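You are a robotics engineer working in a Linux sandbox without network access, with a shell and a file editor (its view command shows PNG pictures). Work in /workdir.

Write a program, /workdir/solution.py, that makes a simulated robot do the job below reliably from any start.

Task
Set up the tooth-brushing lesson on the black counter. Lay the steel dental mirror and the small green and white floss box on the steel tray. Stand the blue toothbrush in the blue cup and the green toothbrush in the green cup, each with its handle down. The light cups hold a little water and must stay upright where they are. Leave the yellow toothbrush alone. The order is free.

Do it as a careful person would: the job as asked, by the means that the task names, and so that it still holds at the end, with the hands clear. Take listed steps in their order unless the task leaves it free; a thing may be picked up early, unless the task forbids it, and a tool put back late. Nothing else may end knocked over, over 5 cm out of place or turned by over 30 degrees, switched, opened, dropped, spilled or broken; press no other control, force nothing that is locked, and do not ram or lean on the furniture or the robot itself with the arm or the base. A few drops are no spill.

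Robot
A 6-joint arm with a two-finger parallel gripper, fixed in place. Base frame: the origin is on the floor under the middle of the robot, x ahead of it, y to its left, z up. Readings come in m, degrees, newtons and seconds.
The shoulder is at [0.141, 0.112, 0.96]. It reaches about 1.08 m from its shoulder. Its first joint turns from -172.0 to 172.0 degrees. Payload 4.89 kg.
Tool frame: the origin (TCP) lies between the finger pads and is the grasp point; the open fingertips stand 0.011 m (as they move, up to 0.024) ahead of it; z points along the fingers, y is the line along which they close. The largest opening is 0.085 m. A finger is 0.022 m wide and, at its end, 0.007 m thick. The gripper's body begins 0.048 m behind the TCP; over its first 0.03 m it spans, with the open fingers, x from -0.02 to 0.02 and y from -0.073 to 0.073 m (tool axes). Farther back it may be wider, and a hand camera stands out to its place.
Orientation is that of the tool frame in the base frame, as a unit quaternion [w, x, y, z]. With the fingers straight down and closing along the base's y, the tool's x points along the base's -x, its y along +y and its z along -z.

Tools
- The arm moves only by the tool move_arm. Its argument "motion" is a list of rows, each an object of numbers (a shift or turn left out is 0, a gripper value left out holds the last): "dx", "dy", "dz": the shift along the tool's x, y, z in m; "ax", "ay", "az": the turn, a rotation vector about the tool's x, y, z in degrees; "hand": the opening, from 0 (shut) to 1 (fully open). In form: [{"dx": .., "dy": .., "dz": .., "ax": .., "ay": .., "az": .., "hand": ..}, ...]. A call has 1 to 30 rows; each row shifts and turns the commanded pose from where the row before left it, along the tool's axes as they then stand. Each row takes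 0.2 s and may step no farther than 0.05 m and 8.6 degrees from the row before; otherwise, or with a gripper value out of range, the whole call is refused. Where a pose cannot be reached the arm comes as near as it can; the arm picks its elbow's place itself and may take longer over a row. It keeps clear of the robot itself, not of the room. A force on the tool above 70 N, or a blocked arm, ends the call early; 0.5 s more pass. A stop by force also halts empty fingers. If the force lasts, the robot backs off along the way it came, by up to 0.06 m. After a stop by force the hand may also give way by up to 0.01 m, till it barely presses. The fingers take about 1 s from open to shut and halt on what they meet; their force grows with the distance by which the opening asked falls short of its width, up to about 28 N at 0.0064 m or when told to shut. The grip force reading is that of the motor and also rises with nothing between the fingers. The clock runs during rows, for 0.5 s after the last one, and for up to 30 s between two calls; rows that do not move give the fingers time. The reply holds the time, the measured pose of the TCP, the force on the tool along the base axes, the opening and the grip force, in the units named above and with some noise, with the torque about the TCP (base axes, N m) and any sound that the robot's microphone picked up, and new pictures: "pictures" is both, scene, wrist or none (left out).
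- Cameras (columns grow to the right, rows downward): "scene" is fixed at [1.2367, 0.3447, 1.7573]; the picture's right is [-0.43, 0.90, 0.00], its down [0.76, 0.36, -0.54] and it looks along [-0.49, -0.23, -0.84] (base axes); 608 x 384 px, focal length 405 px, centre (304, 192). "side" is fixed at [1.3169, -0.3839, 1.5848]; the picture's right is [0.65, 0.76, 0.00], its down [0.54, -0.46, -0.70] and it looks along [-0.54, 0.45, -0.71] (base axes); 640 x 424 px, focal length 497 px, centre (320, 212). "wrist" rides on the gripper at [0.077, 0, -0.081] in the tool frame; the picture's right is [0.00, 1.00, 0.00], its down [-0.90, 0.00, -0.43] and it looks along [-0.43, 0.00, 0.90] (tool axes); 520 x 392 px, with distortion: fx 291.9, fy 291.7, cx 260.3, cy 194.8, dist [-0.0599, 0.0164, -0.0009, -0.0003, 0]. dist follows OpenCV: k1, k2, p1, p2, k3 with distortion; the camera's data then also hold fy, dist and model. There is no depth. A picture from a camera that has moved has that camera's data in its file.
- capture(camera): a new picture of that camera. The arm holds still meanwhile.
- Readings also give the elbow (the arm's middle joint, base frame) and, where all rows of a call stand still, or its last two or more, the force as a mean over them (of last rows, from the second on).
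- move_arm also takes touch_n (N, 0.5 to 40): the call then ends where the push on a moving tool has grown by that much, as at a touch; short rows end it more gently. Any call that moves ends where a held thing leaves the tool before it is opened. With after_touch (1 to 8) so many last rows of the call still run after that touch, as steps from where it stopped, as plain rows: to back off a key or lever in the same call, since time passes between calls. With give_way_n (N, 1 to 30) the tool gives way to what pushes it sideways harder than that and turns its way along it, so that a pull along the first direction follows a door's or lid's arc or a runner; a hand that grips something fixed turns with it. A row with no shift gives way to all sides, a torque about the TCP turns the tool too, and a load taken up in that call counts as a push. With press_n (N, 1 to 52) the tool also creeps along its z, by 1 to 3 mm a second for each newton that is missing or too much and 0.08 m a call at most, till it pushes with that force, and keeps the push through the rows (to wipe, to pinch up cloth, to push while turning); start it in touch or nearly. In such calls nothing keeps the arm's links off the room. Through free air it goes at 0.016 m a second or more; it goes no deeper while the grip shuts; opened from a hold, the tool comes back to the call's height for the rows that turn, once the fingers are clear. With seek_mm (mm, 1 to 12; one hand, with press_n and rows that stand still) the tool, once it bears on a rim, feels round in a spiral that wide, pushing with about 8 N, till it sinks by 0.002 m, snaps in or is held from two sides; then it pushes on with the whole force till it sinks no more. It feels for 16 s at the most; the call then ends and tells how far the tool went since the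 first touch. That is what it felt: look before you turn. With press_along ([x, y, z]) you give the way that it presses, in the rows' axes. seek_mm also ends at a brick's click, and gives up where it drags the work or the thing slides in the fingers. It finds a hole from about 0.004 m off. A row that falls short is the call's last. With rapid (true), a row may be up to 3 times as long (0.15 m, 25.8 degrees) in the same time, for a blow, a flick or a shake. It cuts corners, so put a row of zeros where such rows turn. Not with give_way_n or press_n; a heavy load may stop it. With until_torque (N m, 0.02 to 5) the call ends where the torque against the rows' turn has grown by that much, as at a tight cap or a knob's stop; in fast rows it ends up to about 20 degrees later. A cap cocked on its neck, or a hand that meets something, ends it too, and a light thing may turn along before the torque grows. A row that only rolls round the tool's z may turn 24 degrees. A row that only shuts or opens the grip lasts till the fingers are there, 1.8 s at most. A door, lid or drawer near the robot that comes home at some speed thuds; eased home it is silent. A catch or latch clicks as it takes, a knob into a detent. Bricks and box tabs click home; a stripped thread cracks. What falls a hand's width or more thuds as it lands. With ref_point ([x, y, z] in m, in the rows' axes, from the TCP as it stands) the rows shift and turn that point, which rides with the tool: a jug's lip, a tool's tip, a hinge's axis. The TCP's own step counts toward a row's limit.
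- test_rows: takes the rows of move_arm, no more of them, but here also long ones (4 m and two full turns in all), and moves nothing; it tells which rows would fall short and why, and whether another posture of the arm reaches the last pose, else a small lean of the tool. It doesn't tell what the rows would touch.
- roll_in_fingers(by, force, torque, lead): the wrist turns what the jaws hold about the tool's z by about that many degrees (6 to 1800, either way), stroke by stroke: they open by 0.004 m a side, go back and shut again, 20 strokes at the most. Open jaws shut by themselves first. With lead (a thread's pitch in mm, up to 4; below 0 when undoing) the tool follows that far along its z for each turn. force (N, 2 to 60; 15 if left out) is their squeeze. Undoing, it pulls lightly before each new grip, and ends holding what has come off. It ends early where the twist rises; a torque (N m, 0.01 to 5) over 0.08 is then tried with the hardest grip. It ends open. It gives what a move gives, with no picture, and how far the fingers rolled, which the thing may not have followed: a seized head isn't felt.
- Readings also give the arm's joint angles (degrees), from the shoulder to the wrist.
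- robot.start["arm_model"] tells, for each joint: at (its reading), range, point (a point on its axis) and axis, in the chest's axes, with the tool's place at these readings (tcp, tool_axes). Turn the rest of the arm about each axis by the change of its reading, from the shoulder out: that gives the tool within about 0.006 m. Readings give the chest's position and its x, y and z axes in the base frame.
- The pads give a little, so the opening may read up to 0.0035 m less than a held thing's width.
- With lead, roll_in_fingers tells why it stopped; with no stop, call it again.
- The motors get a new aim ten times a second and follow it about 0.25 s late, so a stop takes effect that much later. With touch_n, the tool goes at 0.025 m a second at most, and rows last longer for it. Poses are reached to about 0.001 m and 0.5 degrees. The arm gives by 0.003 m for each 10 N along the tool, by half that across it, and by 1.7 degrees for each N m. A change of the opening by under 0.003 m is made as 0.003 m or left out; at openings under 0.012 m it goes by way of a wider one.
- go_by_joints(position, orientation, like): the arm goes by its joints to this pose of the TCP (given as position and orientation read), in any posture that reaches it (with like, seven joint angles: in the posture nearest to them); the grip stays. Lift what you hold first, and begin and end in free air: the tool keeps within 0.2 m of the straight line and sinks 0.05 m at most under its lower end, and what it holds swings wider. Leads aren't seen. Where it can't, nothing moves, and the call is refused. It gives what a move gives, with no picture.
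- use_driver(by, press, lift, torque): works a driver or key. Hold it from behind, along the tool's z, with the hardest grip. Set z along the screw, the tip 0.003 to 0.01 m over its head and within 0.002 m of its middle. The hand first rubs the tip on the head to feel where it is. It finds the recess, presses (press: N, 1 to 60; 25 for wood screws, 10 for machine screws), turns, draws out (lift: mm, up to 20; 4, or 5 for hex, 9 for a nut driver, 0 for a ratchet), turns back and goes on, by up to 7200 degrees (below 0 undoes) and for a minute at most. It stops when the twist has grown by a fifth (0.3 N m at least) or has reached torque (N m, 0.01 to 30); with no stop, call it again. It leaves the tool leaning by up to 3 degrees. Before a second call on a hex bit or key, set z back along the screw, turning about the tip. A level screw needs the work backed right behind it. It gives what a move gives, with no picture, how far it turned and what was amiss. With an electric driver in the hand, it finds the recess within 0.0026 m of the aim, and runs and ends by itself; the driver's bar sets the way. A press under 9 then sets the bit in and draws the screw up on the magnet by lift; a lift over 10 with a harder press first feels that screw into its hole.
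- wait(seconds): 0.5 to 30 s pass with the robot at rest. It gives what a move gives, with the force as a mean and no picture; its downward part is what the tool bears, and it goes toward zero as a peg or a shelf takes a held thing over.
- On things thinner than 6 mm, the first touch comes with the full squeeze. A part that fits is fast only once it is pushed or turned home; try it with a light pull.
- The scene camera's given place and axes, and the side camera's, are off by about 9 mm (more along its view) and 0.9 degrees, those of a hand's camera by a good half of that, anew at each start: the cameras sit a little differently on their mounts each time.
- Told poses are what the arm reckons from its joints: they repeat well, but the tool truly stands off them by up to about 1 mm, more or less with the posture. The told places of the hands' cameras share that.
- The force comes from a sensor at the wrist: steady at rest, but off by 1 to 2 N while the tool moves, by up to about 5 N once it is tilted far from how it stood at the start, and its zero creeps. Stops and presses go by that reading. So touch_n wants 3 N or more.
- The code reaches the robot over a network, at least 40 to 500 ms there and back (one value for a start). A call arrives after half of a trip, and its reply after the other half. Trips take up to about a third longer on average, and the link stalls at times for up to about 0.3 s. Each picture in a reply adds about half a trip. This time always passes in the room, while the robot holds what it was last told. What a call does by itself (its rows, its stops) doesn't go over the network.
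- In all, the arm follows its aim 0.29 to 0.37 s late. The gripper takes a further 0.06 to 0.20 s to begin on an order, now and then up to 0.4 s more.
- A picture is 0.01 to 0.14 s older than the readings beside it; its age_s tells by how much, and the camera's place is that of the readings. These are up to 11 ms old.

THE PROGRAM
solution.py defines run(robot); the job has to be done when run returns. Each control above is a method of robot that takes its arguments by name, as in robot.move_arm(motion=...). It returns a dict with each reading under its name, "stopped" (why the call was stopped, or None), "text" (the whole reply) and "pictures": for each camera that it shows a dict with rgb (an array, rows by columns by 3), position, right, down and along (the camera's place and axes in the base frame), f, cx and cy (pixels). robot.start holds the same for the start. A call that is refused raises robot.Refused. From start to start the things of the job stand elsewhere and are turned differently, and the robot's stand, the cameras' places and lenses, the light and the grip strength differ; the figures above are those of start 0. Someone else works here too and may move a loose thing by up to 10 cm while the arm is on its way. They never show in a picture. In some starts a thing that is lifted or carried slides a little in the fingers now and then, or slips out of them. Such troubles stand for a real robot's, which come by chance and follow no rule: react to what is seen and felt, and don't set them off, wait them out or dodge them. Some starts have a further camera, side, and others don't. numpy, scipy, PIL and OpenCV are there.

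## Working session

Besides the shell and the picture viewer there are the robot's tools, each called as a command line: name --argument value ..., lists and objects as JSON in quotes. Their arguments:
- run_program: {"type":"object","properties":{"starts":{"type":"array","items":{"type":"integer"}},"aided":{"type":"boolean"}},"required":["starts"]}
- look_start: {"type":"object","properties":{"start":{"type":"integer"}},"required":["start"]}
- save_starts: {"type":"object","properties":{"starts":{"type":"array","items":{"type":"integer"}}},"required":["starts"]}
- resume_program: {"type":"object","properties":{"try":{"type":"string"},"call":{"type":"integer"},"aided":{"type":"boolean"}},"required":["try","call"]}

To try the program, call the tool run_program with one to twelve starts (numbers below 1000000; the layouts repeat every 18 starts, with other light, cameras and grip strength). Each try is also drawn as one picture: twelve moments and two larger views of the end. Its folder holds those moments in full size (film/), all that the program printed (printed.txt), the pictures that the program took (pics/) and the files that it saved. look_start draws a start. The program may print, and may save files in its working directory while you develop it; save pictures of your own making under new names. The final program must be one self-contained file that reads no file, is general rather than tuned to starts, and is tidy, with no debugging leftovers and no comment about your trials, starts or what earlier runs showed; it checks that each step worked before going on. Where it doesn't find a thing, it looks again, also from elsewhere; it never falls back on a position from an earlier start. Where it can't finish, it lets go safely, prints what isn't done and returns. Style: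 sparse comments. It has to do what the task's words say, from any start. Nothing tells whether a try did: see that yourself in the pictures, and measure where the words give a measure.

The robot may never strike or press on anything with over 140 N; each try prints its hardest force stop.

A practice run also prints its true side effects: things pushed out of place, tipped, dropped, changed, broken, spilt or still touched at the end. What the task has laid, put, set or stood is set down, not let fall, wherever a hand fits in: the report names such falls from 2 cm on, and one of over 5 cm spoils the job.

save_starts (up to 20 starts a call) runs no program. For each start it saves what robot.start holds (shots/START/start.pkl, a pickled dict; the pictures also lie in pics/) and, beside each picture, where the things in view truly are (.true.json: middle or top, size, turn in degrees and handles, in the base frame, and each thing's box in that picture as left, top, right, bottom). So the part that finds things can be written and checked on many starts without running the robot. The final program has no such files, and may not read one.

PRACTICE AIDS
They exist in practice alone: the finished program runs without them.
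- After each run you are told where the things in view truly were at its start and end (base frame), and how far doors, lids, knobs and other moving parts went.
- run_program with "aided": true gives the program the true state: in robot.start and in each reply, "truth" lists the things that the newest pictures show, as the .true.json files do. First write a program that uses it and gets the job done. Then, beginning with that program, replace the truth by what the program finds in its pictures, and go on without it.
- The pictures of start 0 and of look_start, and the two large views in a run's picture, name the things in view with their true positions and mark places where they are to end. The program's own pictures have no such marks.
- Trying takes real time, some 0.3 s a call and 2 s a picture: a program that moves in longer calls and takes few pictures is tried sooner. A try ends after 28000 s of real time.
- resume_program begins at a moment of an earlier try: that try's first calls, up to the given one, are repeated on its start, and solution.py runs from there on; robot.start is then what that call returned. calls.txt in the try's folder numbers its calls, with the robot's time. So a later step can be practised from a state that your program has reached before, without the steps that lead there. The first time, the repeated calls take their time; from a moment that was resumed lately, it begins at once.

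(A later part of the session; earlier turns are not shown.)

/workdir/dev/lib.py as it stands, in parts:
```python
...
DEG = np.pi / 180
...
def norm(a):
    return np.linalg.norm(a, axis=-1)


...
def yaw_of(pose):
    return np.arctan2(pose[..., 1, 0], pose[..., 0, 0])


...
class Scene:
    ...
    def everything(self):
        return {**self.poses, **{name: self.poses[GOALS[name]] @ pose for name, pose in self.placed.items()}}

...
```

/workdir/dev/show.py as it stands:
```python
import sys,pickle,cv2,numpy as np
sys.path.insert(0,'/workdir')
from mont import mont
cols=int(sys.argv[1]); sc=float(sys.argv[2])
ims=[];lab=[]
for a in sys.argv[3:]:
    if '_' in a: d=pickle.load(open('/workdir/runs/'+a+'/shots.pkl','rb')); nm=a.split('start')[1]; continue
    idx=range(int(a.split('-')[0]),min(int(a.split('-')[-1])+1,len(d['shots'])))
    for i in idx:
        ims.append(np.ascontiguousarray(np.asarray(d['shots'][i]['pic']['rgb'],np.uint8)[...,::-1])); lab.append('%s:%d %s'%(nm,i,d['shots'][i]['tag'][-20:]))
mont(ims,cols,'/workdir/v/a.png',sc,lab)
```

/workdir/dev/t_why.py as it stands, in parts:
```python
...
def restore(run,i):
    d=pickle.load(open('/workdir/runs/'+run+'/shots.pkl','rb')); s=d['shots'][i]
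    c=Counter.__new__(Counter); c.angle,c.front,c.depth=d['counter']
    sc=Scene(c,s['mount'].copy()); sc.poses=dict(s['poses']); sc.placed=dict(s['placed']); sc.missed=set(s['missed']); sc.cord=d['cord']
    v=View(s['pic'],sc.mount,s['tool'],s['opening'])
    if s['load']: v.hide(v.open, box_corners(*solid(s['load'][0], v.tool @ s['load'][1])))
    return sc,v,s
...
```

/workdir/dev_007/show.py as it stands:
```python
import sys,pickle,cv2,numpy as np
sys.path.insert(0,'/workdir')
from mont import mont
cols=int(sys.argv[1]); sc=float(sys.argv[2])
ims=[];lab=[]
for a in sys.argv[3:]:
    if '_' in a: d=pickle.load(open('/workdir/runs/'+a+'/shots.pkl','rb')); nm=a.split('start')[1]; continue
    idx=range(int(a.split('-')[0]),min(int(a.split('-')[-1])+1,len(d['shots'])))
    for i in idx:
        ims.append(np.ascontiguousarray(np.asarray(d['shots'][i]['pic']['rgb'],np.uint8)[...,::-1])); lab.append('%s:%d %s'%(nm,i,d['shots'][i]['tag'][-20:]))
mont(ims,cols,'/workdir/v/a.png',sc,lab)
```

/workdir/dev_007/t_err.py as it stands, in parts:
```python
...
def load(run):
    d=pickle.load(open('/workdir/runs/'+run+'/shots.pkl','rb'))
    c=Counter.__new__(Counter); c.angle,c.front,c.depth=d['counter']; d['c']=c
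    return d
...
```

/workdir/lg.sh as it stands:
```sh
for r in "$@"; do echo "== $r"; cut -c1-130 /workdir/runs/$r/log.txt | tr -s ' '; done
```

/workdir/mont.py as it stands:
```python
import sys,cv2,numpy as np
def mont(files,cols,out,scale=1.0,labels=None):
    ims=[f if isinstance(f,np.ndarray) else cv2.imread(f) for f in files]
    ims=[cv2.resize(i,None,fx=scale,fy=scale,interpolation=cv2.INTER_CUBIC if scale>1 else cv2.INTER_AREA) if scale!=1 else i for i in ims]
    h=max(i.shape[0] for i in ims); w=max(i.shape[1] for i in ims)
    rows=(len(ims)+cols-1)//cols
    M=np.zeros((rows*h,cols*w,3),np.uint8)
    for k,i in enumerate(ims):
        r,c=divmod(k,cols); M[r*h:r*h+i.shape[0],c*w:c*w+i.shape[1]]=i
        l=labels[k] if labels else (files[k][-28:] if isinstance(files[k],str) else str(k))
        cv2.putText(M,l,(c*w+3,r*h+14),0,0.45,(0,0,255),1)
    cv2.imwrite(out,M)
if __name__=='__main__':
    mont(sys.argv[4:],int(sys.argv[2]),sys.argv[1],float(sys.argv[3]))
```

```bash
cd /workdir; ls runs | tail -15; sh lg.sh 019_start21 019_start29 019_start35; cat dev/hist.py; cat dev/t_why.py
```

```text
017_start51
018_start36
018_start37
018_start38
018_start39
018_start40
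018_start45
018_start46
018_start58
019_start19
019_start21
019_start24
019_start29
019_start31
019_start35
== 019_start21
 26.2 pick mirror H [0. 0.] 0.028 True
 43.9 c22 reach_for:mirror z 0.8039 open 0.0283 0.0 Fz 0.6 row 7: touch as was asked; the comma 
 46.9 c25 take:mirror z 0.8049 open 0.0087 42.0 Fz 0.1 
 50.1 DROP mirror lay_on_tray:mirror 27 [0.845 0.027 0.825] tilt 0
 53.7 c30 lay_on_tray:mirror z 0.8465 open 0.0 34.0 Fz 0.0 
 53.7 TROUBLE /deliver:mirror/lay_on_tray:mirror the mirror slipped out of the fingers
 63.2 p12 verify:mirror False {'mirror'}
 65.8 pick mirror H [0. 0.] 0.028 True
 77.0 c44 reach_for:mirror z 0.8039 open 0.028 0.1 Fz 1.0 row 6: touch as was asked; the comma 
 80.1 c47 take:mirror z 0.8049 open 0.0087 42.3 Fz 0.5 
 89.8 p16 stays:tray NOT THERE {'tray'}
 98.9 c57 lay_on_tray:mirror z 0.8083 open 0.0087 42.0 Fz 0.9 row 11: touch as was asked; the comm 
104.3 p19 verify:mirror True 
104.3 pick floss box h [ 0. -8.] 0.065 True
106.5 c62 reach_for:floss box z 0.9985 open 0.065 0.0652 0.1 Fz -0.2 
117.8 c70 take:floss box z 0.806 open 0.0448 0.0473 13.1 Fz 1.1 
126.4 DROP floss box lay_on_tray:floss box 71 [ 0.939 -0.036 0.891] tilt 0
127.7 c73 lay_on_tray:floss box z 0.9086 open 0.0613 0.0616 0.1 Fz -0.1 
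130.2 c75 lay_on_tray:floss box z 0.9086 open 0.0433 0.0437 0.0 Fz -0.3 
130.2 TROUBLE /deliver:floss box/lay_on_tray:floss box the floss box slipped out of the fingers
140.7 p24 verify:floss box False {'floss box'}
143.1 pick floss box h [ 0. -8.] 0.065 True
144.7 c84 reach_for:floss box z 1.0124 open 0.065 0.0655 0.2 Fz 0.7 
155.9 c92 take:floss box z 0.8088 open 0.0448 0.0476 11.0 Fz 0.5 
163.7 c97 lay_on_tray:floss box z 0.8088 open 0.0476 11.4 Fz 1.0 row 11: touch as was asked; the comm 
165.0 c98 let_go z 0.8088 open 0.061 0.0616 0.2 Fz 0.6 
169.2 p29 verify:floss box True 
169.2 pick green brush h [-16. -0.] 0.032 True
179.6 c107 reach_for:green brush z 0.8057 open 0.0316 0.0 Fz 1.6 row 6: touch as was asked; the comma 
182.7 c110 take:green brush z 0.8066 open 0.012 41.6 Fz 0.0 
188.7 DROP green brush face_cup:green cup 68 [ 0.669 -0.274 0.917] tilt 72
192.8 c115 face_cup:green cup z 0.9476 open 0.0 34.2 Fz 1.4 
192.8 TROUBLE /deliver:green brush/stand_in_cup:green brush/face_cup:green cup the green brush slipped out of the fingers
203.7 p34 verify:green brush False {'green brush'}
206.3 pick green brush H [-32. -7.] 0.032 True
216.5 c129 reach_for:green brush z 0.8078 open 0.0319 0.1 Fz 1.0 row 7: touch as was asked; the comma 
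219.7 c132 take:green brush z 0.8089 open 0.0092 41.6 Fz -0.1 
225.9 p38 check_brush SLID
228.8 p39 check_brush SLID
236.6 c140 stand_in_cup:green brush z 0.911 open 0.0092 41.8 Fz 2.1 row 18: touch as was asked; the comm 
243.0 p42 verify:green brush True {'tray'}
243.0 pick blue brush H [-16. 0.] 0.032 True
254.8 c151 reach_for:blue brush z 0.8056 open 0.0319 0.0 Fz 0.5 row 7: touch as was asked; the comma 
257.9 c154 take:blue brush z 0.8066 open 0.012 41.9 Fz -0.1 
263.0 DROP blue brush face_cup:blue cup 39 [0.754 0.172 0.978] tilt 37
264.1 c157 face_cup:blue cup z 1.0084 open 0.026 0.026 0.1 Fz 0.7 thud
266.6 c159 face_cup:blue cup z 1.0084 open 0.0 33.9 Fz 0.4 
266.6 TROUBLE /deliver:blue brush/stand_in_cup:blue brush/face_cup:blue cup the blue brush slipped out of the fingers
277.6 p47 verify:blue brush False {'blue brush'}
280.5 pick blue brush H [-8. 7.] 0.032 True
294.7 c173 reach_for:blue brush z 0.8081 open 0.0319 0.4 Fz 1.3 row 7: touch as was asked; the comma 
297.8 c176 take:blue brush z 0.8095 open 0.0087 42.1 Fz 1.0 
302.9 p51 check_brush SLID
311.6 c182 stand_in_cup:blue brush z 0.9044 open 0.0092 41.9 Fz 2.2 row 18: touch as was asked; the comm 
322.1 p55 verify:blue brush True 
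332.5 p58 verify:mirror False {'mirror'}
334.9 p59 verify:floss box True 
337.4 p60 verify:green brush True 
344.0 p62 verify:blue brush True 
344.0 pick mirror h [ 0. -0.] 0.028 True
353.8 c208 reach_for:mirror z 0.8077 open 0.028 0.1 Fz 0.8 row 7: touch as was asked; the comma 
356.8 c211 take:mirror z 0.8091 open 0.0095 41.8 Fz 2.2 
361.0 c213 SHORT iver:mirror/lay_on_tray:mirror ['stopped in row 8: the force on the tool passed its limit at 74 N (the readings
362.6 TROUBLE /deliver:mirror/lay_on_tray:mirror the arm was held up on its way
368.1 c216 put_aside z 0.9015 open 0.0028 37.5 Fz -1.9 thud, thud
368.1 TROUBLE /free_hand/put_aside the arm was held up on its way
373.5 c219 put_aside z 0.8181 open 0.0045 38.5 Fz 1.9 row 9: touch as was asked; the comma 
377.6 pick mirror h [ 0. -0.] 0.028 True
380.6 p65 stays:mirror NOT THERE 
380.6 pick mirror h [-24. -0.] 0.028 True
383.3 p66 stays:mirror NOT THERE 
383.3 pick mirror H [-24. 0.] 0.028 True
389.9 p67 stays:mirror NOT THERE {'green cup'}
389.9 pick mirror h [-16. 7.] 0.028 True
396.8 p68 stays:mirror NOT THERE {'green cup'}
396.8 TROUBLE /deliver:mirror/take:mirror the fingers did not get round the mirror
396.8 pick mirror h [-32. -0.] 0.028 True
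402.4 c234 reach_for:mirror z 0.828 open 0.028 0.4 Fz 1.0 row 3: touch as was asked; the comma 
404.1 pick mirror H [-32. 0.] 0.028 True
410.4 p70 stays:mirror NOT THERE {'green cup'}
410.4 pick mirror H [-16. 0.] 0.028 True
416.0 c241 reach_for:mirror z 0.8222 open 0.028 0.0 Fz -0.3 row 5: touch as was asked; the comma 
417.8 pick mirror h [-32. -7.] 0.028 True
424.4 p72 stays:mirror NOT THERE {'green cup'}
424.4 TROUBLE /deliver:mirror/take:mirror the fingers did not get round the mirror
436.8 p75 verify:floss box False {'tray', 'green cup', 'floss box'}
449.6 p78 verify:green brush False {'green brush', 'green cup', 'tray', 'floss box'}
452.6 p79 verify:blue brush True {'green brush', 'green cup', 'tray', 'floss box'}
475.2 c271 survey z 1.1766 open 0.085 0.0851 0.0 Fz 0.7 
502.4 pick floss box H [16. 0.] 0.065 True
505.0 c288 reach_for:floss box z 1.1781 open 0.065 0.0652 0.0 Fz -0.5 
521.6 c296 take:floss box z 0.812 open 0.0418 0.0585 41.8 Fz 4.8 
523.4 c297 take:floss box z 0.8123 open 0.065 0.0652 0.1 Fz 0.0 
525.3 TROUBLE /deliver:floss box/take:floss box the fingers did not close on the floss box
565.6 TROUBLE /deliver:green brush/locate:green cup the green cup is not to be seen
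565.6 pick floss box h [16. -0.] 0.065 True
568.2 c322 reach_for:floss box z 1.1789 open 0.065 0.0647 0.0 Fz 0.0 
590.0 c331 take:floss box z 0.8117 open 0.0418 0.0591 42.0 Fz 2.7 
591.7 c332 take:floss box z 0.8102 open 0.065 0.0652 0.0 Fz 0.6 
593.7 TROUBLE /deliver:floss box/take:floss box the fingers did not close on the floss box
603.4 p111 verify:floss box False {'green brush', 'green cup', 'floss box'}
605.9 pick floss box h [32. -0.] 0.065 True
624.8 c349 take:floss box z 0.8125 open 0.0418 0.0591 41.7 Fz 3.4 
625.9 c350 take:floss box z 0.8112 open 0.065 0.0647 0.1 Fz 0.6 
627.9 TROUBLE /deliver:floss box/take:floss box the fingers did not close on the floss box
665.6 TROUBLE /deliver:green brush/locate:green cup the green cup is not to be seen
705.4 TROUBLE /deliver:green brush/locate:green cup the green cup is not to be seen
709.2 p137 verify:blue brush True {'green brush', 'green cup'}
== 019_start29
 24.9 pick mirror h [ 0. -0.] 0.028 True
 42.8 c22 reach_for:mirror z 0.8036 open 0.0275 0.0 Fz 1.5 row 6: touch as was asked; the comma 
 45.6 c25 take:mirror z 0.8047 open 0.0089 36.0 Fz 1.2 
 49.7 DROP mirror lay_on_tray:mirror 44 [ 0.752 -0.006 0.839] tilt 0
 53.5 c30 lay_on_tray:mirror z 0.8603 open 0.0 28.7 Fz 0.5 
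 53.5 TROUBLE /deliver:mirror/lay_on_tray:mirror the mirror slipped out of the fingers
 64.4 p12 verify:mirror False {'mirror'}
 67.0 pick mirror h [ 0. -0.] 0.028 True
 71.3 p14 stays:mirror NOT THERE 
 71.3 pick mirror h [-24. -0.] 0.028 True
 73.6 p15 stays:mirror NOT THERE 
 73.6 pick mirror h [16. -7.] 0.028 True
 76.5 p16 stays:mirror NOT THERE 
 76.5 pick mirror h [-8. -0.] 0.028 True
 78.9 p17 stays:mirror NOT THERE 
 78.9 TROUBLE /deliver:mirror/take:mirror the fingers did not get round the mirror
 78.9 pick mirror H [-32. 7.] 0.028 True
 85.0 p18 stays:mirror NOT THERE 
 85.0 pick mirror H [0. 0.] 0.028 True
 87.5 p19 stays:mirror NOT THERE 
 87.5 pick mirror h [16. -0.] 0.028 True
 93.6 p20 stays:mirror NOT THERE 
 93.6 pick mirror H [-16. 0.] 0.028 True
 99.8 p21 stays:mirror NOT THERE 
 99.8 TROUBLE /deliver:mirror/take:mirror the fingers did not get round the mirror
 99.8 pick floss box h [ 0. -0.] 0.065 True
101.6 c56 reach_for:floss box z 0.8745 open 0.065 0.0648 0.1 Fz 1.1 
119.2 c65 take:floss box z 0.8043 open 0.0448 0.0475 7.8 Fz 1.5 
125.8 DROP floss box lay_on_tray:floss box 45 [ 0.769 -0.043 0.844] tilt 0
127.1 c68 lay_on_tray:floss box z 0.8595 open 0.0615 0.0621 0.0 Fz 1.2 
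129.6 c70 lay_on_tray:floss box z 0.8595 open 0.0435 0.044 0.0 Fz 1.2 
129.6 TROUBLE /deliver:floss box/lay_on_tray:floss box the floss box slipped out of the fingers
131.6 p24 verify:floss box True 
131.6 pick green brush H [-16. 0.] 0.032 True
144.0 c78 reach_for:green brush z 0.8053 open 0.0321 0.1 Fz 0.9 row 7: touch as was asked; the comma 
147.0 c81 take:green brush z 0.8063 open 0.0119 35.5 Fz 0.0 
155.4 DROP green brush face_cup:green cup 60 [ 0.818 -0.267 0.889] tilt 54
159.4 c86 face_cup:green cup z 0.9207 open 0.0 29.3 Fz -2.2 
159.4 TROUBLE /deliver:green brush/stand_in_cup:green brush/face_cup:green cup the green brush slipped out of the fingers
169.4 p29 verify:green brush False {'green brush'}
172.2 pick green brush H [0. 0.] 0.032 True
184.3 c100 reach_for:green brush z 0.8032 open 0.0321 0.1 Fz 2.3 row 6: touch as was asked; the comma 
187.3 c103 take:green brush z 0.8043 open 0.0089 35.8 Fz 1.1 
192.4 p33 check_brush SLID
195.3 p34 check_brush SLID
199.9 c111 stand_in_cup:green brush z 0.9728 open 0.0092 36.0 Fz -3.6 row 7: touch as was asked; the comma 
210.0 c118 stand_in_cup:green brush z 0.971 open 0.0092 36.6 Fz -3.5 row 7: touch as was asked; the comma 
220.3 c125 stand_in_cup:green brush z 0.971 open 0.0092 35.7 Fz -3.3 row 7: touch as was asked; the comma 
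222.2 TROUBLE /deliver:green brush/stand_in_cup:green brush the green brush did not go into the green cup
231.1 c131 put_aside z 0.8176 open 0.0092 36.1 Fz 0.9 row 11: touch as was asked; the comm 
234.8 pick green brush H [-16. 0.] 0.032 True
237.7 p44 stays:green brush NOT THERE 
237.7 pick green brush H [-8. 0.] 0.032 True
245.2 c141 reach_for:green brush z 0.8045 open 0.0321 0.1 Fz 2.2 row 7: touch as was asked; the comma 
248.2 c144 take:green brush z 0.8057 open 0.0089 36.1 Fz 1.0 
253.2 p47 check_brush SLID
256.1 p48 check_brush SLID
260.6 c152 stand_in_cup:green brush z 0.9745 open 0.0092 35.8 Fz -2.7 row 7: touch as was asked; the comma 
270.6 c159 stand_in_cup:green brush z 0.9739 open 0.0092 35.4 Fz -2.9 row 7: touch as was asked; the comma 
280.4 c166 stand_in_cup:green brush z 0.9743 open 0.0092 35.7 Fz -3.0 row 7: touch as was asked; the comma 
282.1 TROUBLE /deliver:green brush/stand_in_cup:green brush the green brush did not go into the green cup
291.2 c172 put_aside z 0.8167 open 0.0092 35.2 Fz 1.7 row 12: touch as was asked; the comm 
294.8 pick blue brush H [-16. 0.] 0.032 True
306.5 c180 reach_for:blue brush z 0.8055 open 0.0321 0.4 Fz 2.4 row 7: touch as was asked; the comma 
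309.5 c183 take:blue brush z 0.8065 open 0.0119 35.8 Fz 2.4 
317.9 DROP blue brush face_cup:blue cup 55 [ 0.932 -0.037 0.968] tilt 60
319.2 c186 face_cup:blue cup z 1.0017 open 0.0259 0.0259 0.0 Fz 2.3 thud
321.7 c188 face_cup:blue cup z 1.0017 open 0.0 28.5 Fz 2.4 
321.7 TROUBLE /deliver:blue brush/stand_in_cup:blue brush/face_cup:blue cup the blue brush slipped out of the fingers
331.8 p62 verify:blue brush False {'blue brush'}
334.4 pick blue brush H [0. 0.] 0.032 True
348.0 c202 reach_for:blue brush z 0.8033 open 0.0321 0.3 Fz 2.6 row 7: touch as was asked; the comma 
351.0 c205 take:blue brush z 0.8045 open 0.0119 35.6 Fz 1.9 
357.2 p66 check_brush SLID
366.1 c211 stand_in_cup:blue brush z 0.8972 open 0.0116 35.9 Fz -1.1 row 18: touch as was asked; the comm 
372.5 p69 verify:blue brush True 
372.5 pick mirror H [8. 0.] 0.028 True
379.2 p70 stays:mirror NOT THERE 
379.2 pick mirror h [-16. -0.] 0.028 True
385.1 p71 stays:mirror NOT THERE 
385.1 pick mirror h [-24. -7.] 0.028 True
387.1 p72 stays:mirror NOT THERE 
387.1 pick mirror h [-32. -0.] 0.028 True
388.9 p73 stays:mirror NOT THERE 
388.9 TROUBLE /deliver:mirror/take:mirror the fingers did not get round the mirror
388.9 pick mirror h [ 0. -0.] 0.028 True
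392.0 p74 stays:mirror NOT THERE 
392.0 pick mirror h [ 8. -0.] 0.028 True
394.3 p75 stays:mirror NOT THERE 
394.3 pick mirror H [0. 0.] 0.028 True
400.6 p76 stays:mirror NOT THERE 
400.6 pick mirror H [-24. 0.] 0.028 True
403.0 p77 stays:mirror NOT THERE 
403.0 TROUBLE /deliver:mirror/take:mirror the fingers did not get round the mirror
403.0 pick green brush H [-8. 0.] 0.032 True
411.7 p78 stays:green brush NOT THERE 
411.7 pick green brush H [-16. 0.] 0.032 True
419.1 c240 reach_for:green brush z 0.8053 open 0.0324 0.1 Fz 3.2 row 6: touch as was asked; the comma 
422.1 c243 take:green brush z 0.8066 open 0.0089 35.9 Fz 2.8 
427.3 p81 check_brush SLID
438.4 c251 stand_in_cup:green brush z 0.896 open 0.0089 35.9 Fz -1.3 row 18: touch as was asked; the comm 
448.0 p86 verify:green brush True 
450.5 p87 verify:floss box True 
453.2 p88 verify:blue brush True 
456.5 p89 verify:green brush True 
== 019_start35
 25.3 pick mirror h [ 0. -0.] 0.028 True
 46.4 c22 reach_for:mirror z 0.8035 open 0.0285 0.0 Fz 0.3 row 7: touch as was asked; the comma 
 49.3 c25 take:mirror z 0.8045 open 0.0087 34.8 Fz 0.1 
 53.0 DROP mirror lay_on_tray:mirror 38 [ 0.697 -0.131 0.847] tilt 0
 56.7 c30 lay_on_tray:mirror z 0.8673 open 0.0 28.3 Fz -0.1 
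 56.7 TROUBLE /deliver:mirror/lay_on_tray:mirror the mirror slipped out of the fingers
 66.6 p12 verify:mirror False {'mirror'}
 69.2 pick mirror H [-24. 0.] 0.028 True
 72.7 p14 stays:mirror NOT THERE 
 72.7 pick mirror h [ 8. -0.] 0.028 True
 84.1 c46 reach_for:mirror z 0.8047 open 0.0281 0.1 Fz 0.8 row 7: touch as was asked; the comma 
 87.0 c49 take:mirror z 0.8059 open 0.0087 34.9 Fz 0.0 
101.2 c55 lay_on_tray:mirror z 0.8093 open 0.0087 34.7 Fz 0.7 row 11: touch as was asked; the comm 
106.6 p18 verify:mirror True 
106.6 pick floss box H [-0. 0.] 0.065 True
108.3 c60 reach_for:floss box z 0.9995 open 0.065 0.065 0.0 Fz -0.2 
123.9 c69 take:floss box z 0.8037 open 0.0448 0.0475 6.9 Fz 0.2 
128.9 DROP floss box lay_on_tray:floss box 37 [ 0.81 -0.106 0.838] tilt 0
130.2 c72 lay_on_tray:floss box z 0.8532 open 0.0615 0.0619 0.1 Fz -0.3 
132.7 c74 lay_on_tray:floss box z 0.8532 open 0.0435 0.0441 0.1 Fz -0.4 
132.7 TROUBLE /deliver:floss box/lay_on_tray:floss box the floss box slipped out of the fingers
142.3 p23 verify:floss box False {'floss box'}
144.6 pick floss box h [ 0. -0.] 0.065 True
146.1 c83 reach_for:floss box z 1.0093 open 0.065 0.065 0.0 Fz 0.0 
157.6 c91 take:floss box z 0.8041 open 0.0418 0.0445 7.1 Fz 0.0 
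165.6 c96 lay_on_tray:floss box z 0.8075 open 0.0445 7.2 Fz 0.1 row 11: touch as was asked; the comm 
166.9 c97 let_go z 0.8085 open 0.061 0.0612 0.1 Fz 0.3 
170.9 p28 verify:floss box True 
170.9 pick green brush H [-16. 0.] 0.032 True
181.4 c106 reach_for:green brush z 0.8052 open 0.0319 0.2 Fz -0.5 row 7: touch as was asked; the comma 
184.2 c109 take:green brush z 0.8064 open 0.0122 35.0 Fz -1.2 
193.2 DROP green brush stand_in_cup:green brush 65 [ 0.952 -0.422 1.005] tilt 76
194.5 c114 stand_in_cup:green brush z 1.0352 open 0.0262 0.0258 0.1 Fz 1.5 thud
196.9 c116 stand_in_cup:green brush z 1.0352 open 0.0 28.3 Fz 1.5 
196.9 TROUBLE /deliver:green brush/stand_in_cup:green brush the green brush slipped out of the fingers
207.2 p34 verify:green brush False {'green brush'}
209.8 TROUBLE /deliver:green brush/take:green brush there is no room to grasp the green brush
209.8 TROUBLE /deliver:green brush/take:green brush there is no room to grasp the green brush
209.8 pick blue brush H [0. 0.] 0.032 True
221.6 c130 reach_for:blue brush z 0.803 open 0.0319 0.2 Fz 0.6 row 7: touch as was asked; the comma 
224.4 c133 take:blue brush z 0.8043 open 0.0122 35.5 Fz -0.1 
233.6 DROP blue brush stand_in_cup:blue brush 16 [ 0.681 -0.112 0.908] tilt 63
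237.3 c140 stand_in_cup:blue brush z 0.9349 open 0.0 28.2 Fz -2.5 
237.3 TROUBLE /deliver:blue brush/stand_in_cup:blue brush the blue brush slipped out of the fingers
248.2 p41 verify:blue brush False {'blue brush'}
250.7 pick blue brush H [8. 0.] 0.032 True
262.4 c154 reach_for:blue brush z 0.8044 open 0.0319 0.1 Fz -0.1 row 7: touch as was asked; the comma 
265.3 c157 take:blue brush z 0.8053 open 0.0122 34.7 Fz -0.6 
278.8 c163 stand_in_cup:blue brush z 0.8945 open 0.0122 35.1 Fz -0.8 row 18: touch as was asked; the comm 
289.5 p49 verify:blue brush True 
289.5 TROUBLE /deliver:green brush/take:green brush there is no room to grasp the green brush
289.5 TROUBLE /deliver:green brush/take:green brush there is no room to grasp the green brush
292.0 p50 verify:mirror True 
293.5 p51 verify:floss box True 
299.4 p53 verify:blue brush True 
import sys,pickle,numpy as np
sys.path.insert(0,'/workdir/dev')
from lib import *
KIND={'mirror':'dental mirror','floss box':'floss box','tray':'steel instrument tray'}
def kind(n): return KIND.get(n,'toothbrush' if 'brush' in n else 'rinse cup')
d=pickle.load(open('/workdir/runs/'+sys.argv[1]+'/shots.pkl','rb'))
for i in range(int(sys.argv[2]),min(int(sys.argv[3])+1,len(d['shots']))):
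    s=d['shots'][i]; print(i,'%.0f'%s['t'],s['tag'][-32:],'tcp',s['tool'][:3,3].round(3))
    if s['load']:
        p=s['tool']@s['load'][1]; print('    load believed',p[:3,3].round(3),'yaw %.0f tilt %.0f'%(yaw_of(p)/DEG,np.arcsin(p[2,0])/DEG))
    for t in s['truth'] or []:
        if any(k in t['name'] for k in sys.argv[4:]):
            c=np.array(t['centre']); b=[(norm(p[:2,3]-c[:2]),n,p) for n,p in s['poses'].items() if kind(n)==t['name']]
            b=min(b,key=lambda x:x[0]) if b else None
            print('      ',t['name'],t['centre'],t['yaw'],t['tilt'],('| %s err %s'%(b[1],((b[2][:2,3]-c[:2])*1000).round())) if b and b[0]<0.12 else '')
import sys,pickle,numpy as np
from lib import *
def restore(run,i):
    d=pickle.load(open('/workdir/runs/'+run+'/shots.pkl','rb')); s=d['shots'][i]
    c=Counter.__new__(Counter); c.angle,c.front,c.depth=d['counter']
    sc=Scene(c,s['mount'].copy()); sc.poses=dict(s['poses']); sc.placed=dict(s['placed']); sc.missed=set(s['missed']); sc.cord=d['cord']
    v=View(s['pic'],sc.mount,s['tool'],s['opening'])
    if s['load']: v.hide(v.open, box_corners(*solid(s['load'][0], v.tool @ s['load'][1])))
    return sc,v,s
def draw(sc,v,name,pose,mask=None):
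    im=np.ascontiguousarray(np.clip(v.rgb,0,255).astype(np.uint8)[...,::-1])
    m=sc.mask(v,name) if mask is None else mask
    im[m<0.5]=im[m<0.5]*0.6+np.array([60,0,60])
    for f,at,out in SHAPES[name].probes(pose[None],v.eye,1):
        for sg,col in((-1,(0,0,255)),(1,(0,255,255))):
            for p in v.pixels(at[0]+sg*out[0]*SHAPES[name].gap): cv2.circle(im,(int(round(p[0])),int(round(p[1]))),1,col,-1)
    return im
if __name__=='__main__':
    ims=[]
    a=sys.argv[1:]
    for run,i,name in zip(a[::3],a[1::3],a[2::3]):
        sc,v,s=restore(run,int(i))
        last=sc.everything()[name]; m=sc.mask(v,name); sh=SHAPES[name]
        print(run,i,name,'believed',np.round(sh.match(v,m,last[None]),2).ravel())
        p,score,share=sc.track(v,name,last,0.003)
        print('  tracked',round(score,2),round(share,2),np.round(sh.match(v,m,p[None]),2).ravel(),'moved',(1000*(p-last)[:3,3]).round(1))
        f=sh.search(v,m,sc.counter); print('  search',f and (np.round(f[1:],2),(1000*(f[0]-last)[:3,3]).round(1)))
        ims.append(draw(sc,v,name,p))
    cv2.imwrite('/workdir/v/a.png',np.vstack([np.hstack((ims+[0*ims[0]])[i:i+2]) for i in range(0,len(ims),2)]))
```

```bash
cd /workdir; python3 dev/hist.py 019_start21 18 30 tray mirror floss | cut -c1-140; python3 dev/hist.py 019_start29 30 38 tooth cup | cut -c1-140;  python3 dev/show.py 4 0.7 019_start29 12-15 31-38
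```

```text
18 94 or/lay_on_tray:mirror/stays:tray tcp [ 0.914 -0.052  0.879]
    load believed [ 0.915 -0.033  0.858] yaw -94 tilt 0
       dental mirror [0.915, -0.032, 0.858] -94.0 0 | mirror err [-70.  58.]
       steel instrument tray [0.944, -0.027, 0.789] -94.0 0 | tray err [-2. -9.]
       floss box [0.601, -0.157, 0.789] -71.0 0 | floss box err [ 1. -0.]
19 104 /deliver:mirror/verify:mirror tcp [ 0.92  -0.035  0.999]
       dental mirror [0.914, -0.032, 0.788] -94.0 0 
       steel instrument tray [0.944, -0.027, 0.789] -94.0 0 | tray err [-2. -9.]
       floss box [0.601, -0.157, 0.789] -71.0 0 | floss box err [ 1. -0.]
20 110 ch_for:floss box/stays:floss box tcp [ 0.614 -0.155  0.874]
       dental mirror [0.914, -0.032, 0.788] -94.0 0 
       steel instrument tray [0.944, -0.027, 0.789] -94.0 0 | tray err [-2. -9.]
       floss box [0.601, -0.157, 0.789] -71.0 0 | floss box err [ 1. -0.]
21 116 ch_for:floss box/stays:floss box tcp [ 0.603 -0.157  0.806]
       dental mirror [0.914, -0.032, 0.788] -94.0 0 
       steel instrument tray [0.944, -0.027, 0.789] -94.0 0 | tray err [-2. -9.]
       floss box [0.601, -0.157, 0.789] -71.0 0 | floss box err [-1. -1.]
22 132 liver:floss box/verify:floss box tcp [ 0.918 -0.034  1.001]
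       dental mirror [0.914, -0.031, 0.788] -94.0 0 
       steel instrument tray [0.944, -0.027, 0.789] -94.0 0 | tray err [-2. -9.]
       floss box [0.94, -0.032, 0.798] 90.0 13 | floss box err [-1. -5.]
23 137 liver:floss box/verify:floss box tcp [ 0.91  -0.04   1.079]
       dental mirror [0.914, -0.031, 0.788] -94.0 0 
       steel instrument tray [0.944, -0.027, 0.789] -94.0 0 | tray err [ -2. -14.]
       floss box [0.94, -0.032, 0.798] 90.0 13 | floss box err [ 4. -1.]
24 141 liver:floss box/verify:floss box tcp [ 0.855 -0.038  1.192]
       dental mirror [0.914, -0.031, 0.788] -94.0 0 
       steel instrument tray [0.944, -0.027, 0.789] -94.0 0 | tray err [ -0. -15.]
       floss box [0.94, -0.032, 0.798] 90.0 13 | floss box err [ 2. -0.]
25 143 /take:floss box/locate:floss box tcp [ 0.92  -0.032  1.012]
       dental mirror [0.914, -0.031, 0.788] -94.0 0 
       steel instrument tray [0.944, -0.027, 0.789] -94.0 0 | tray err [ -2. -15.]
       floss box [0.94, -0.032, 0.798] 90.0 13 | floss box err [ 2. -1.]
26 147 ch_for:floss box/stays:floss box tcp [ 0.931 -0.033  0.879]
       dental mirror [0.914, -0.031, 0.788] -94.0 0 
       steel instrument tray [0.944, -0.027, 0.789] -94.0 0 | tray err [ -1. -14.]
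       floss box [0.94, -0.032, 0.798] 90.0 13 | floss box err [ 3. -1.]
27 154 ch_for:floss box/stays:floss box tcp [ 0.943 -0.034  0.81 ]
       dental mirror [0.914, -0.031, 0.788] -94.0 0 
       steel instrument tray [0.944, -0.027, 0.789] -94.0 0 | tray err [-0. -1.]
       floss box [0.94, -0.032, 0.798] 90.0 13 | floss box err [ 5. -2.]
28 159 lay_on_tray:floss box/stays:tray tcp [ 0.964 -0.03   0.879]
    load believed [ 0.968 -0.03   0.863] yaw 86 tilt 0
       dental mirror [0.914, -0.031, 0.788] -94.0 0 
       steel instrument tray [0.944, -0.027, 0.789] -94.0 0 | tray err [-0. -1.]
       floss box [0.961, -0.029, 0.867] 86.0 12 | floss box err [-14.  -6.]
29 169 liver:floss box/verify:floss box tcp [ 0.92  -0.028  0.999]
       dental mirror [0.914, -0.031, 0.788] -94.0 0 
       steel instrument tray [0.944, -0.027, 0.789] -94.0 0 | tray err [-0. -1.]
       floss box [0.96, -0.029, 0.793] 86.0 0 
30 174 or:green brush/stays:green brush tcp [ 0.821 -0.256  0.874]
       dental mirror [0.914, -0.031, 0.788] -94.0 0 
       steel instrument tray [0.944, -0.027, 0.789] -94.0 0 | tray err [-1. -2.]
       floss box [0.96, -0.029, 0.793] 86.0 0 
30 172 e:green brush/locate:green brush tcp [ 0.867 -0.32   1.005]
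       toothbrush [0.852, 0.388, 0.787] -132.0 0 | blue brush err [ 3. -1.]
       rinse cup [0.96, 0.111, 0.82] -36.0 0 | blue cup err [2. 0.]
       toothbrush [0.864, -0.325, 0.786] -30.0 90 | green brush err [3. 5.]
       rinse cup [1.01, -0.327, 0.82] 79.0 0 | green cup err [2. 0.]
31 179 or:green brush/stays:green brush tcp [ 0.883 -0.331  0.874]
       toothbrush [0.852, 0.388, 0.787] -132.0 0 | blue brush err [ 3. -1.]
       rinse cup [0.96, 0.111, 0.82] -36.0 0 | blue cup err [2. 0.]
       toothbrush [0.864, -0.325, 0.786] -30.0 90 | green brush err [1. 4.]
       rinse cup [1.01, -0.327, 0.82] 79.0 0 | green cup err [2. 0.]
32 186 or:green brush/stays:green brush tcp [ 0.887 -0.332  0.804]
       toothbrush [0.852, 0.388, 0.787] -132.0 0 | blue brush err [ 3. -1.]
       rinse cup [0.96, 0.111, 0.82] -36.0 0 | blue cup err [2. 0.]
       toothbrush [0.864, -0.325, 0.786] -30.0 90 | green brush err [5. 3.]
       rinse cup [1.01, -0.327, 0.82] 79.0 0 | green cup err [2. 0.]
33 192 p:green brush/face_cup:green cup tcp [ 0.846 -0.235  0.946]
    load believed [ 0.851 -0.233  0.92 ] yaw -84 tilt 41
       toothbrush [0.852, 0.388, 0.787] -132.0 0 | blue brush err [ 3. -1.]
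       rinse cup [0.96, 0.111, 0.82] -36.0 0 | blue cup err [2. 0.]
       toothbrush [0.847, -0.229, 0.917] -84.0 101 | green brush err [ 24. -94.]
       rinse cup [1.01, -0.327, 0.82] 79.0 0 | green cup err [2. 0.]
34 195 n brush/stand_in_cup:green brush tcp [ 0.997 -0.332  0.999]
    load believed [ 1.013 -0.351  0.977] yaw -90 tilt 76
       toothbrush [0.852, 0.388, 0.787] -132.0 0 | blue brush err [ 3. -1.]
       rinse cup [0.96, 0.111, 0.82] -36.0 0 | blue cup err [2. 0.]
       toothbrush [1.003, -0.341, 0.971] -81.0 97 
       rinse cup [1.01, -0.327, 0.82] 79.0 0 | green cup err [ 3. -2.]
35 197 n brush/stand_in_cup:green brush tcp [ 0.994 -0.326  0.999]
    load believed [ 1.013 -0.35   0.977] yaw -90 tilt 76
       toothbrush [0.852, 0.388, 0.787] -132.0 0 | blue brush err [ 3. -1.]
       rinse cup [0.96, 0.111, 0.82] -36.0 0 | blue cup err [2. 0.]
       toothbrush [0.999, -0.333, 0.97] -78.0 97 
       rinse cup [1.01, -0.327, 0.82] 79.0 0 | green cup err [ 3. -2.]
36 200 n brush/stand_in_cup:green brush tcp [ 0.994 -0.325  0.973]
    load believed [ 1.013 -0.349  0.951] yaw -90 tilt 76
       toothbrush [0.852, 0.388, 0.787] -132.0 0 | blue brush err [ 3. -1.]
       rinse cup [0.96, 0.111, 0.82] -36.0 0 | blue cup err [2. 0.]
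       toothbrush [0.998, -0.332, 0.945] -77.0 97 
       rinse cup [1.01, -0.327, 0.82] 79.0 0 | green cup err [ 3. -2.]
37 204 p:green brush/face_cup:green cup tcp [ 0.823 -0.24   0.918]
    load believed [ 0.842 -0.264  0.896] yaw -90 tilt 76
       toothbrush [0.852, 0.388, 0.787] -132.0 0 | blue brush err [ 3. -1.]
       rinse cup [0.96, 0.111, 0.82] -36.0 0 | blue cup err [2. 0.]
       toothbrush [0.827, -0.247, 0.89] -78.0 97 | green brush err [ 44. -76.]
       rinse cup [1.01, -0.327, 0.82] 79.0 0 | green cup err [ 3. -2.]
38 207 n brush/stand_in_cup:green brush tcp [ 0.997 -0.328  0.999]
    load believed [ 1.016 -0.353  0.978] yaw -89 tilt 76
       toothbrush [0.852, 0.388, 0.787] -132.0 0 | blue brush err [ 3. -1.]
       rinse cup [0.96, 0.111, 0.82] -36.0 0 | blue cup err [2. 0.]
       toothbrush [1.001, -0.335, 0.971] -77.0 97 
       rinse cup [1.01, -0.327, 0.82] 79.0 0 | green cup err [ 6. -4.]
```

View /workdir/v/a.png

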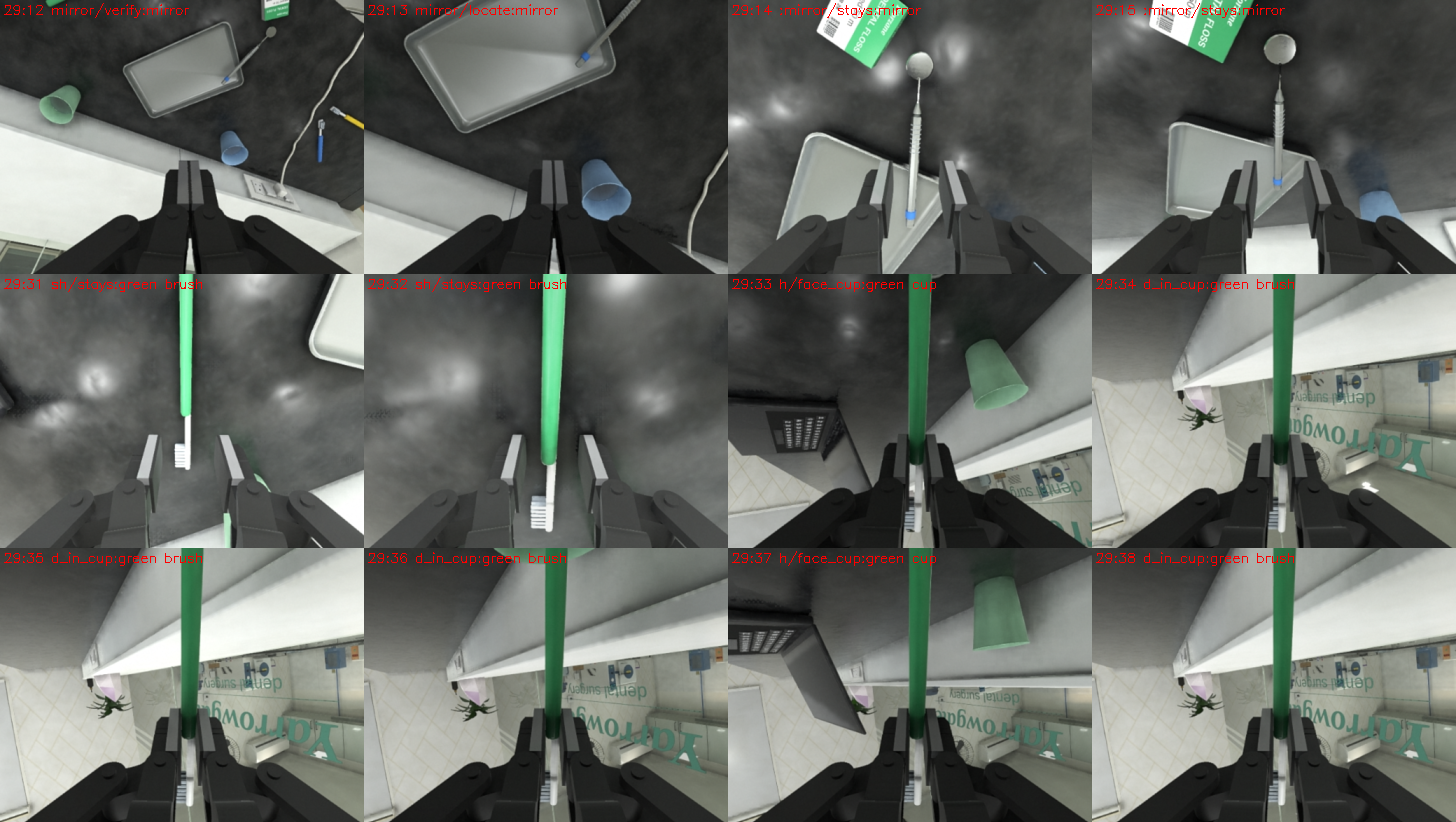

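```bash
cd /workdir/dev; python3 t_why.py 019_start21 56 mirror 019_start21 57 mirror 019_start21 58 mirror 019_start21 29 mirror; python3 - <<'E'
from t_why import *
for i in (19,29,56,57,58,59,60,61,62,63):
    sc,v,s=restore('019_start21',i)
    e=sc.everything()
    print(i,s['tag'][-25:],s['missed'],{n:(e[n][:3,3].round(3).tolist(),round(yaw_of(e[n])/DEG)) for n in ('tray','mirror','floss box')})
E
cd ..; grep -l slipped runs/0{0,1}[0-8]_*/log.txt | wc -l; grep -h "slipped" runs/0{0,1}[0-8]_*/log.txt | sed 's/.* the \(.*\) slipped.*/\1/' | sort | uniq -c; ls runs | wc -l
```

```text
019_start21 56 mirror believed [0.01 0.   0.46 0.31 1.   1.   1.   1.  ]
  tracked 0.12 0.88 [0.01 0.   0.54 0.42 1.   1.   0.81 0.94] moved [ -9.9 -11.2   0. ]
  search (array([0.7 , 0.84]), array([-4.2, 18.7, -4. ]))
019_start21 57 mirror believed [0.01 0.   0.3  0.25 1.   1.   1.   1.  ]
  tracked 0.11 1.0 [0.01 0.   0.46 0.36 1.   1.   1.   1.  ] moved [-4.5 -9.2  0. ]
  search (array([0.74, 0.88]), array([-6.4, 13.8, -4. ]))
019_start21 58 mirror believed [0.01 0.01 0.29 0.23 1.   1.   1.   1.  ]
  tracked 0.12 1.0 [0.02 0.02 0.46 0.32 1.   1.   1.   1.  ] moved [-4. -4.  0.]
  search (array([0.7 , 0.88]), array([-5.2, 17.7, -4. ]))
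019_start21 29 mirror believed [0.01 0.04 0.85 0.6  1.   1.   1.   1.  ]
  tracked 0.87 1.0 [0.99 0.99 0.91 0.63 1.   1.   1.   1.  ] moved [-0.4 -6.7  0. ]
  search (array([0.86, 1.  ]), array([ 0.6, -6.1, -4. ]))
19 iver:mirror/verify:mirror set() {'tray': ([0.942, -0.036, 0.78], 86), 'mirror': ([0.914, -0.033, 0.788], -94), 'floss box': ([0.602, -0.157, 0.789], -71)}
29 loss box/verify:floss box set() {'tray': ([0.944, -0.028, 0.78], 86), 'mirror': ([0.915, -0.027, 0.788], -94), 'floss box': ([0.969, -0.029, 0.793], 86)}
56 /verify:mirror set() {'tray': ([0.942, -0.028, 0.78], -94), 'mirror': ([0.97, -0.029, 0.788], 86), 'floss box': ([0.925, -0.026, 0.793], -94)}
57 /verify:mirror set() {'tray': ([0.944, -0.028, 0.78], -94), 'mirror': ([0.973, -0.03, 0.788], 86), 'floss box': ([0.927, -0.027, 0.793], -94)}
58 /verify:mirror set() {'tray': ([0.943, -0.028, 0.78], -94), 'mirror': ([0.972, -0.029, 0.788], 86), 'floss box': ([0.927, -0.026, 0.793], -94)}
59 /verify:floss box {'mirror'} {'tray': ([0.944, -0.028, 0.78], -94), 'mirror': ([0.972, -0.03, 0.788], 86), 'floss box': ([0.927, -0.027, 0.793], -94)}
60 /verify:green brush set() {'tray': ([0.944, -0.028, 0.78], -94), 'mirror': ([0.872, -0.013, 0.788], -134), 'floss box': ([0.937, -0.028, 0.793], -95)}
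61 /verify:blue brush set() {'tray': ([0.944, -0.028, 0.78], -94), 'mirror': ([0.872, -0.013, 0.788], -134), 'floss box': ([0.937, -0.028, 0.793], -95)}
62 /verify:blue brush set() {'tray': ([0.944, -0.028, 0.78], -94), 'mirror': ([0.88, -0.021, 0.788], -126), 'floss box': ([0.937, -0.028, 0.793], -95)}
63 h_for:mirror/stays:mirror set() {'tray': ([0.944, -0.028, 0.78], -94), 'mirror': ([0.88, -0.021, 0.788], -126), 'floss box': ([0.937, -0.028, 0.793], -95)}
4
      2 blue brush
      3 green brush
72
```

View /workdir/v/a.png

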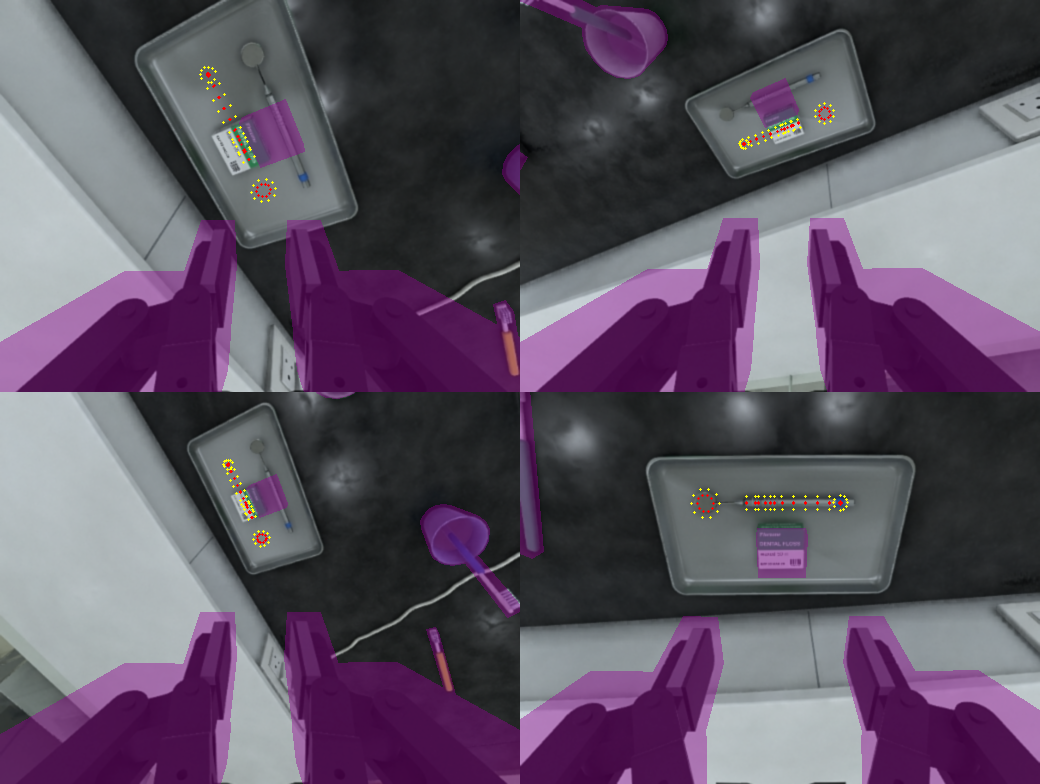

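```bash
cd /workdir/dev; python3 - <<'E'
import glob,pickle,numpy as np
from lib import *
for r in sorted(glob.glob('/workdir/runs/01[789]_*')):
    d=pickle.load(open(r+'/shots.pkl','rb')); errs=[]; miss=[]
    for i,s in enumerate(d['shots']):
        t=[t for t in s['truth'] or [] if 'tray' in t['name']]
        if t and 'tray' in s['poses']: errs.append((i,norm(s['poses']['tray'][:2,3]-t[0]['centre'][:2])*1000))
        if 'tray' in s['missed']: miss.append(i)
    e=np.array(errs)
    print(r[-11:],'first %.0f median %.0f max %.0f at %d'%(e[0,1],np.median(e[:,1]),e[:,1].max(),e[np.argmax(e[:,1]),0]),'missed',miss[:6])
E
cd ..; python3 dev/hist.py 019_start35 32 36 tooth cup | cut -c1-120; python3 dev/show.py 3 0.9 019_start35 32-35 50 53
```

```text
017_start18 first 1 median 2 max 3 at 26 missed []
017_start28 first 2 median 1 max 2 at 8 missed [22, 23, 24, 25, 26, 27]
017_start33 first 1 median 1 max 2 at 33 missed []
017_start40 first 2 median 1 max 3 at 54 missed []
017_start41 first 3 median 1 max 3 at 15 missed []
017_start42 first 0 median 0 max 2 at 15 missed []
017_start43 first 2 median 2 max 3 at 26 missed []
017_start44 first 1 median 13 max 13 at 17 missed [13, 14]
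017_start47 first 2 median 2 max 3 at 15 missed []
017_start48 first 2 median 0 max 2 at 8 missed []
017_start49 first 2 median 2 max 4 at 15 missed [22, 23, 24, 25, 26, 27]
017_start51 first 2 median 1 max 3 at 33 missed []
018_start36 first 3 median 3 max 3 at 32 missed []
018_start37 first 1 median 0 max 3 at 34 missed []
018_start38 first 2 median 1 max 3 at 12 missed []
018_start39 first 1 median 2 max 3 at 39 missed []
018_start40 first 2 median 2 max 2 at 16 missed []
018_start45 first 2 median 1 max 2 at 8 missed []
018_start46 first 1 median 0 max 2 at 32 missed [19, 20, 21, 22, 23, 24]
018_start58 first 1 median 2 max 2 at 22 missed []
019_start19 first 2 median 1 max 4 at 39 missed []
019_start21 first 2 median 2 max 273 at 65 missed [17, 39, 40, 41, 42, 43]
019_start24 first 3 median 3 max 3 at 40 missed []
019_start29 first 1 median 2 max 3 at 63 missed [67, 68, 69]
019_start31 first 1 median 1 max 72 at 34 missed [27, 28, 29]
019_start35 first 1 median 2 max 3 at 34 missed []
32 200 r:green brush/verify:green brush tcp [ 0.901 -0.384  0.995]
       toothbrush [0.928, 0.193, 0.787] 24.0 0 | blue brush err [-0.  0.]
       rinse cup [0.735, 0.046, 0.82] -6.0 0 | blue cup err [-0.  0.]
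       toothbrush [0.992, -0.492, 0.83] -59.0 29 | green brush err [-40.  70.]
       rinse cup [0.94, -0.402, 0.82] 174.0 0 | green cup err [ 1. -1.]
33 203 r:green brush/verify:green brush tcp [ 0.805 -0.453  1.109]
       toothbrush [0.928, 0.193, 0.787] 24.0 0 | blue brush err [-0.  0.]
       rinse cup [0.735, 0.046, 0.82] -6.0 0 | blue cup err [-0.  0.]
       toothbrush [0.992, -0.492, 0.83] -59.0 29 | green brush err [-40.  70.]
       rinse cup [0.94, -0.402, 0.82] 174.0 0 | green cup err [ 1. -0.]
34 207 r:green brush/verify:green brush tcp [ 0.881 -0.241  1.164]
       toothbrush [0.928, 0.193, 0.787] 24.0 0 | blue brush err [-2. -2.]
       rinse cup [0.735, 0.046, 0.82] -6.0 0 | blue cup err [-0.  0.]
       toothbrush [0.992, -0.492, 0.83] -59.0 29 | green brush err [-40.  70.]
       rinse cup [0.94, -0.402, 0.82] 174.0 0 | green cup err [0. 1.]
35 210 e:green brush/locate:green brush tcp [ 0.894 -0.449  1.04 ]
       toothbrush [0.928, 0.193, 0.787] 24.0 0 | blue brush err [-2. -2.]
       rinse cup [0.735, 0.046, 0.82] -6.0 0 | blue cup err [-0.  0.]
       toothbrush [0.992, -0.492, 0.83] -59.0 29 | green brush err [  2. -10.]
       rinse cup [0.94, -0.402, 0.82] 174.0 0 | green cup err [ 0. -0.]
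36 216 _for:blue brush/stays:blue brush tcp [0.943 0.198 0.874]
       toothbrush [0.928, 0.193, 0.787] 24.0 0 | blue brush err [-2. -2.]
       rinse cup [0.735, 0.046, 0.82] -6.0 0 | blue cup err [-0.  0.]
       toothbrush [0.992, -0.492, 0.83] -59.0 29 | green brush err [9. 8.]
       rinse cup [0.94, -0.402, 0.82] 174.0 0 | green cup err [ 0. -0.]
       toothbrush [0.748, 0.307, 0.788] -88.0 1 | yellow brush err [-0.  3.]
```

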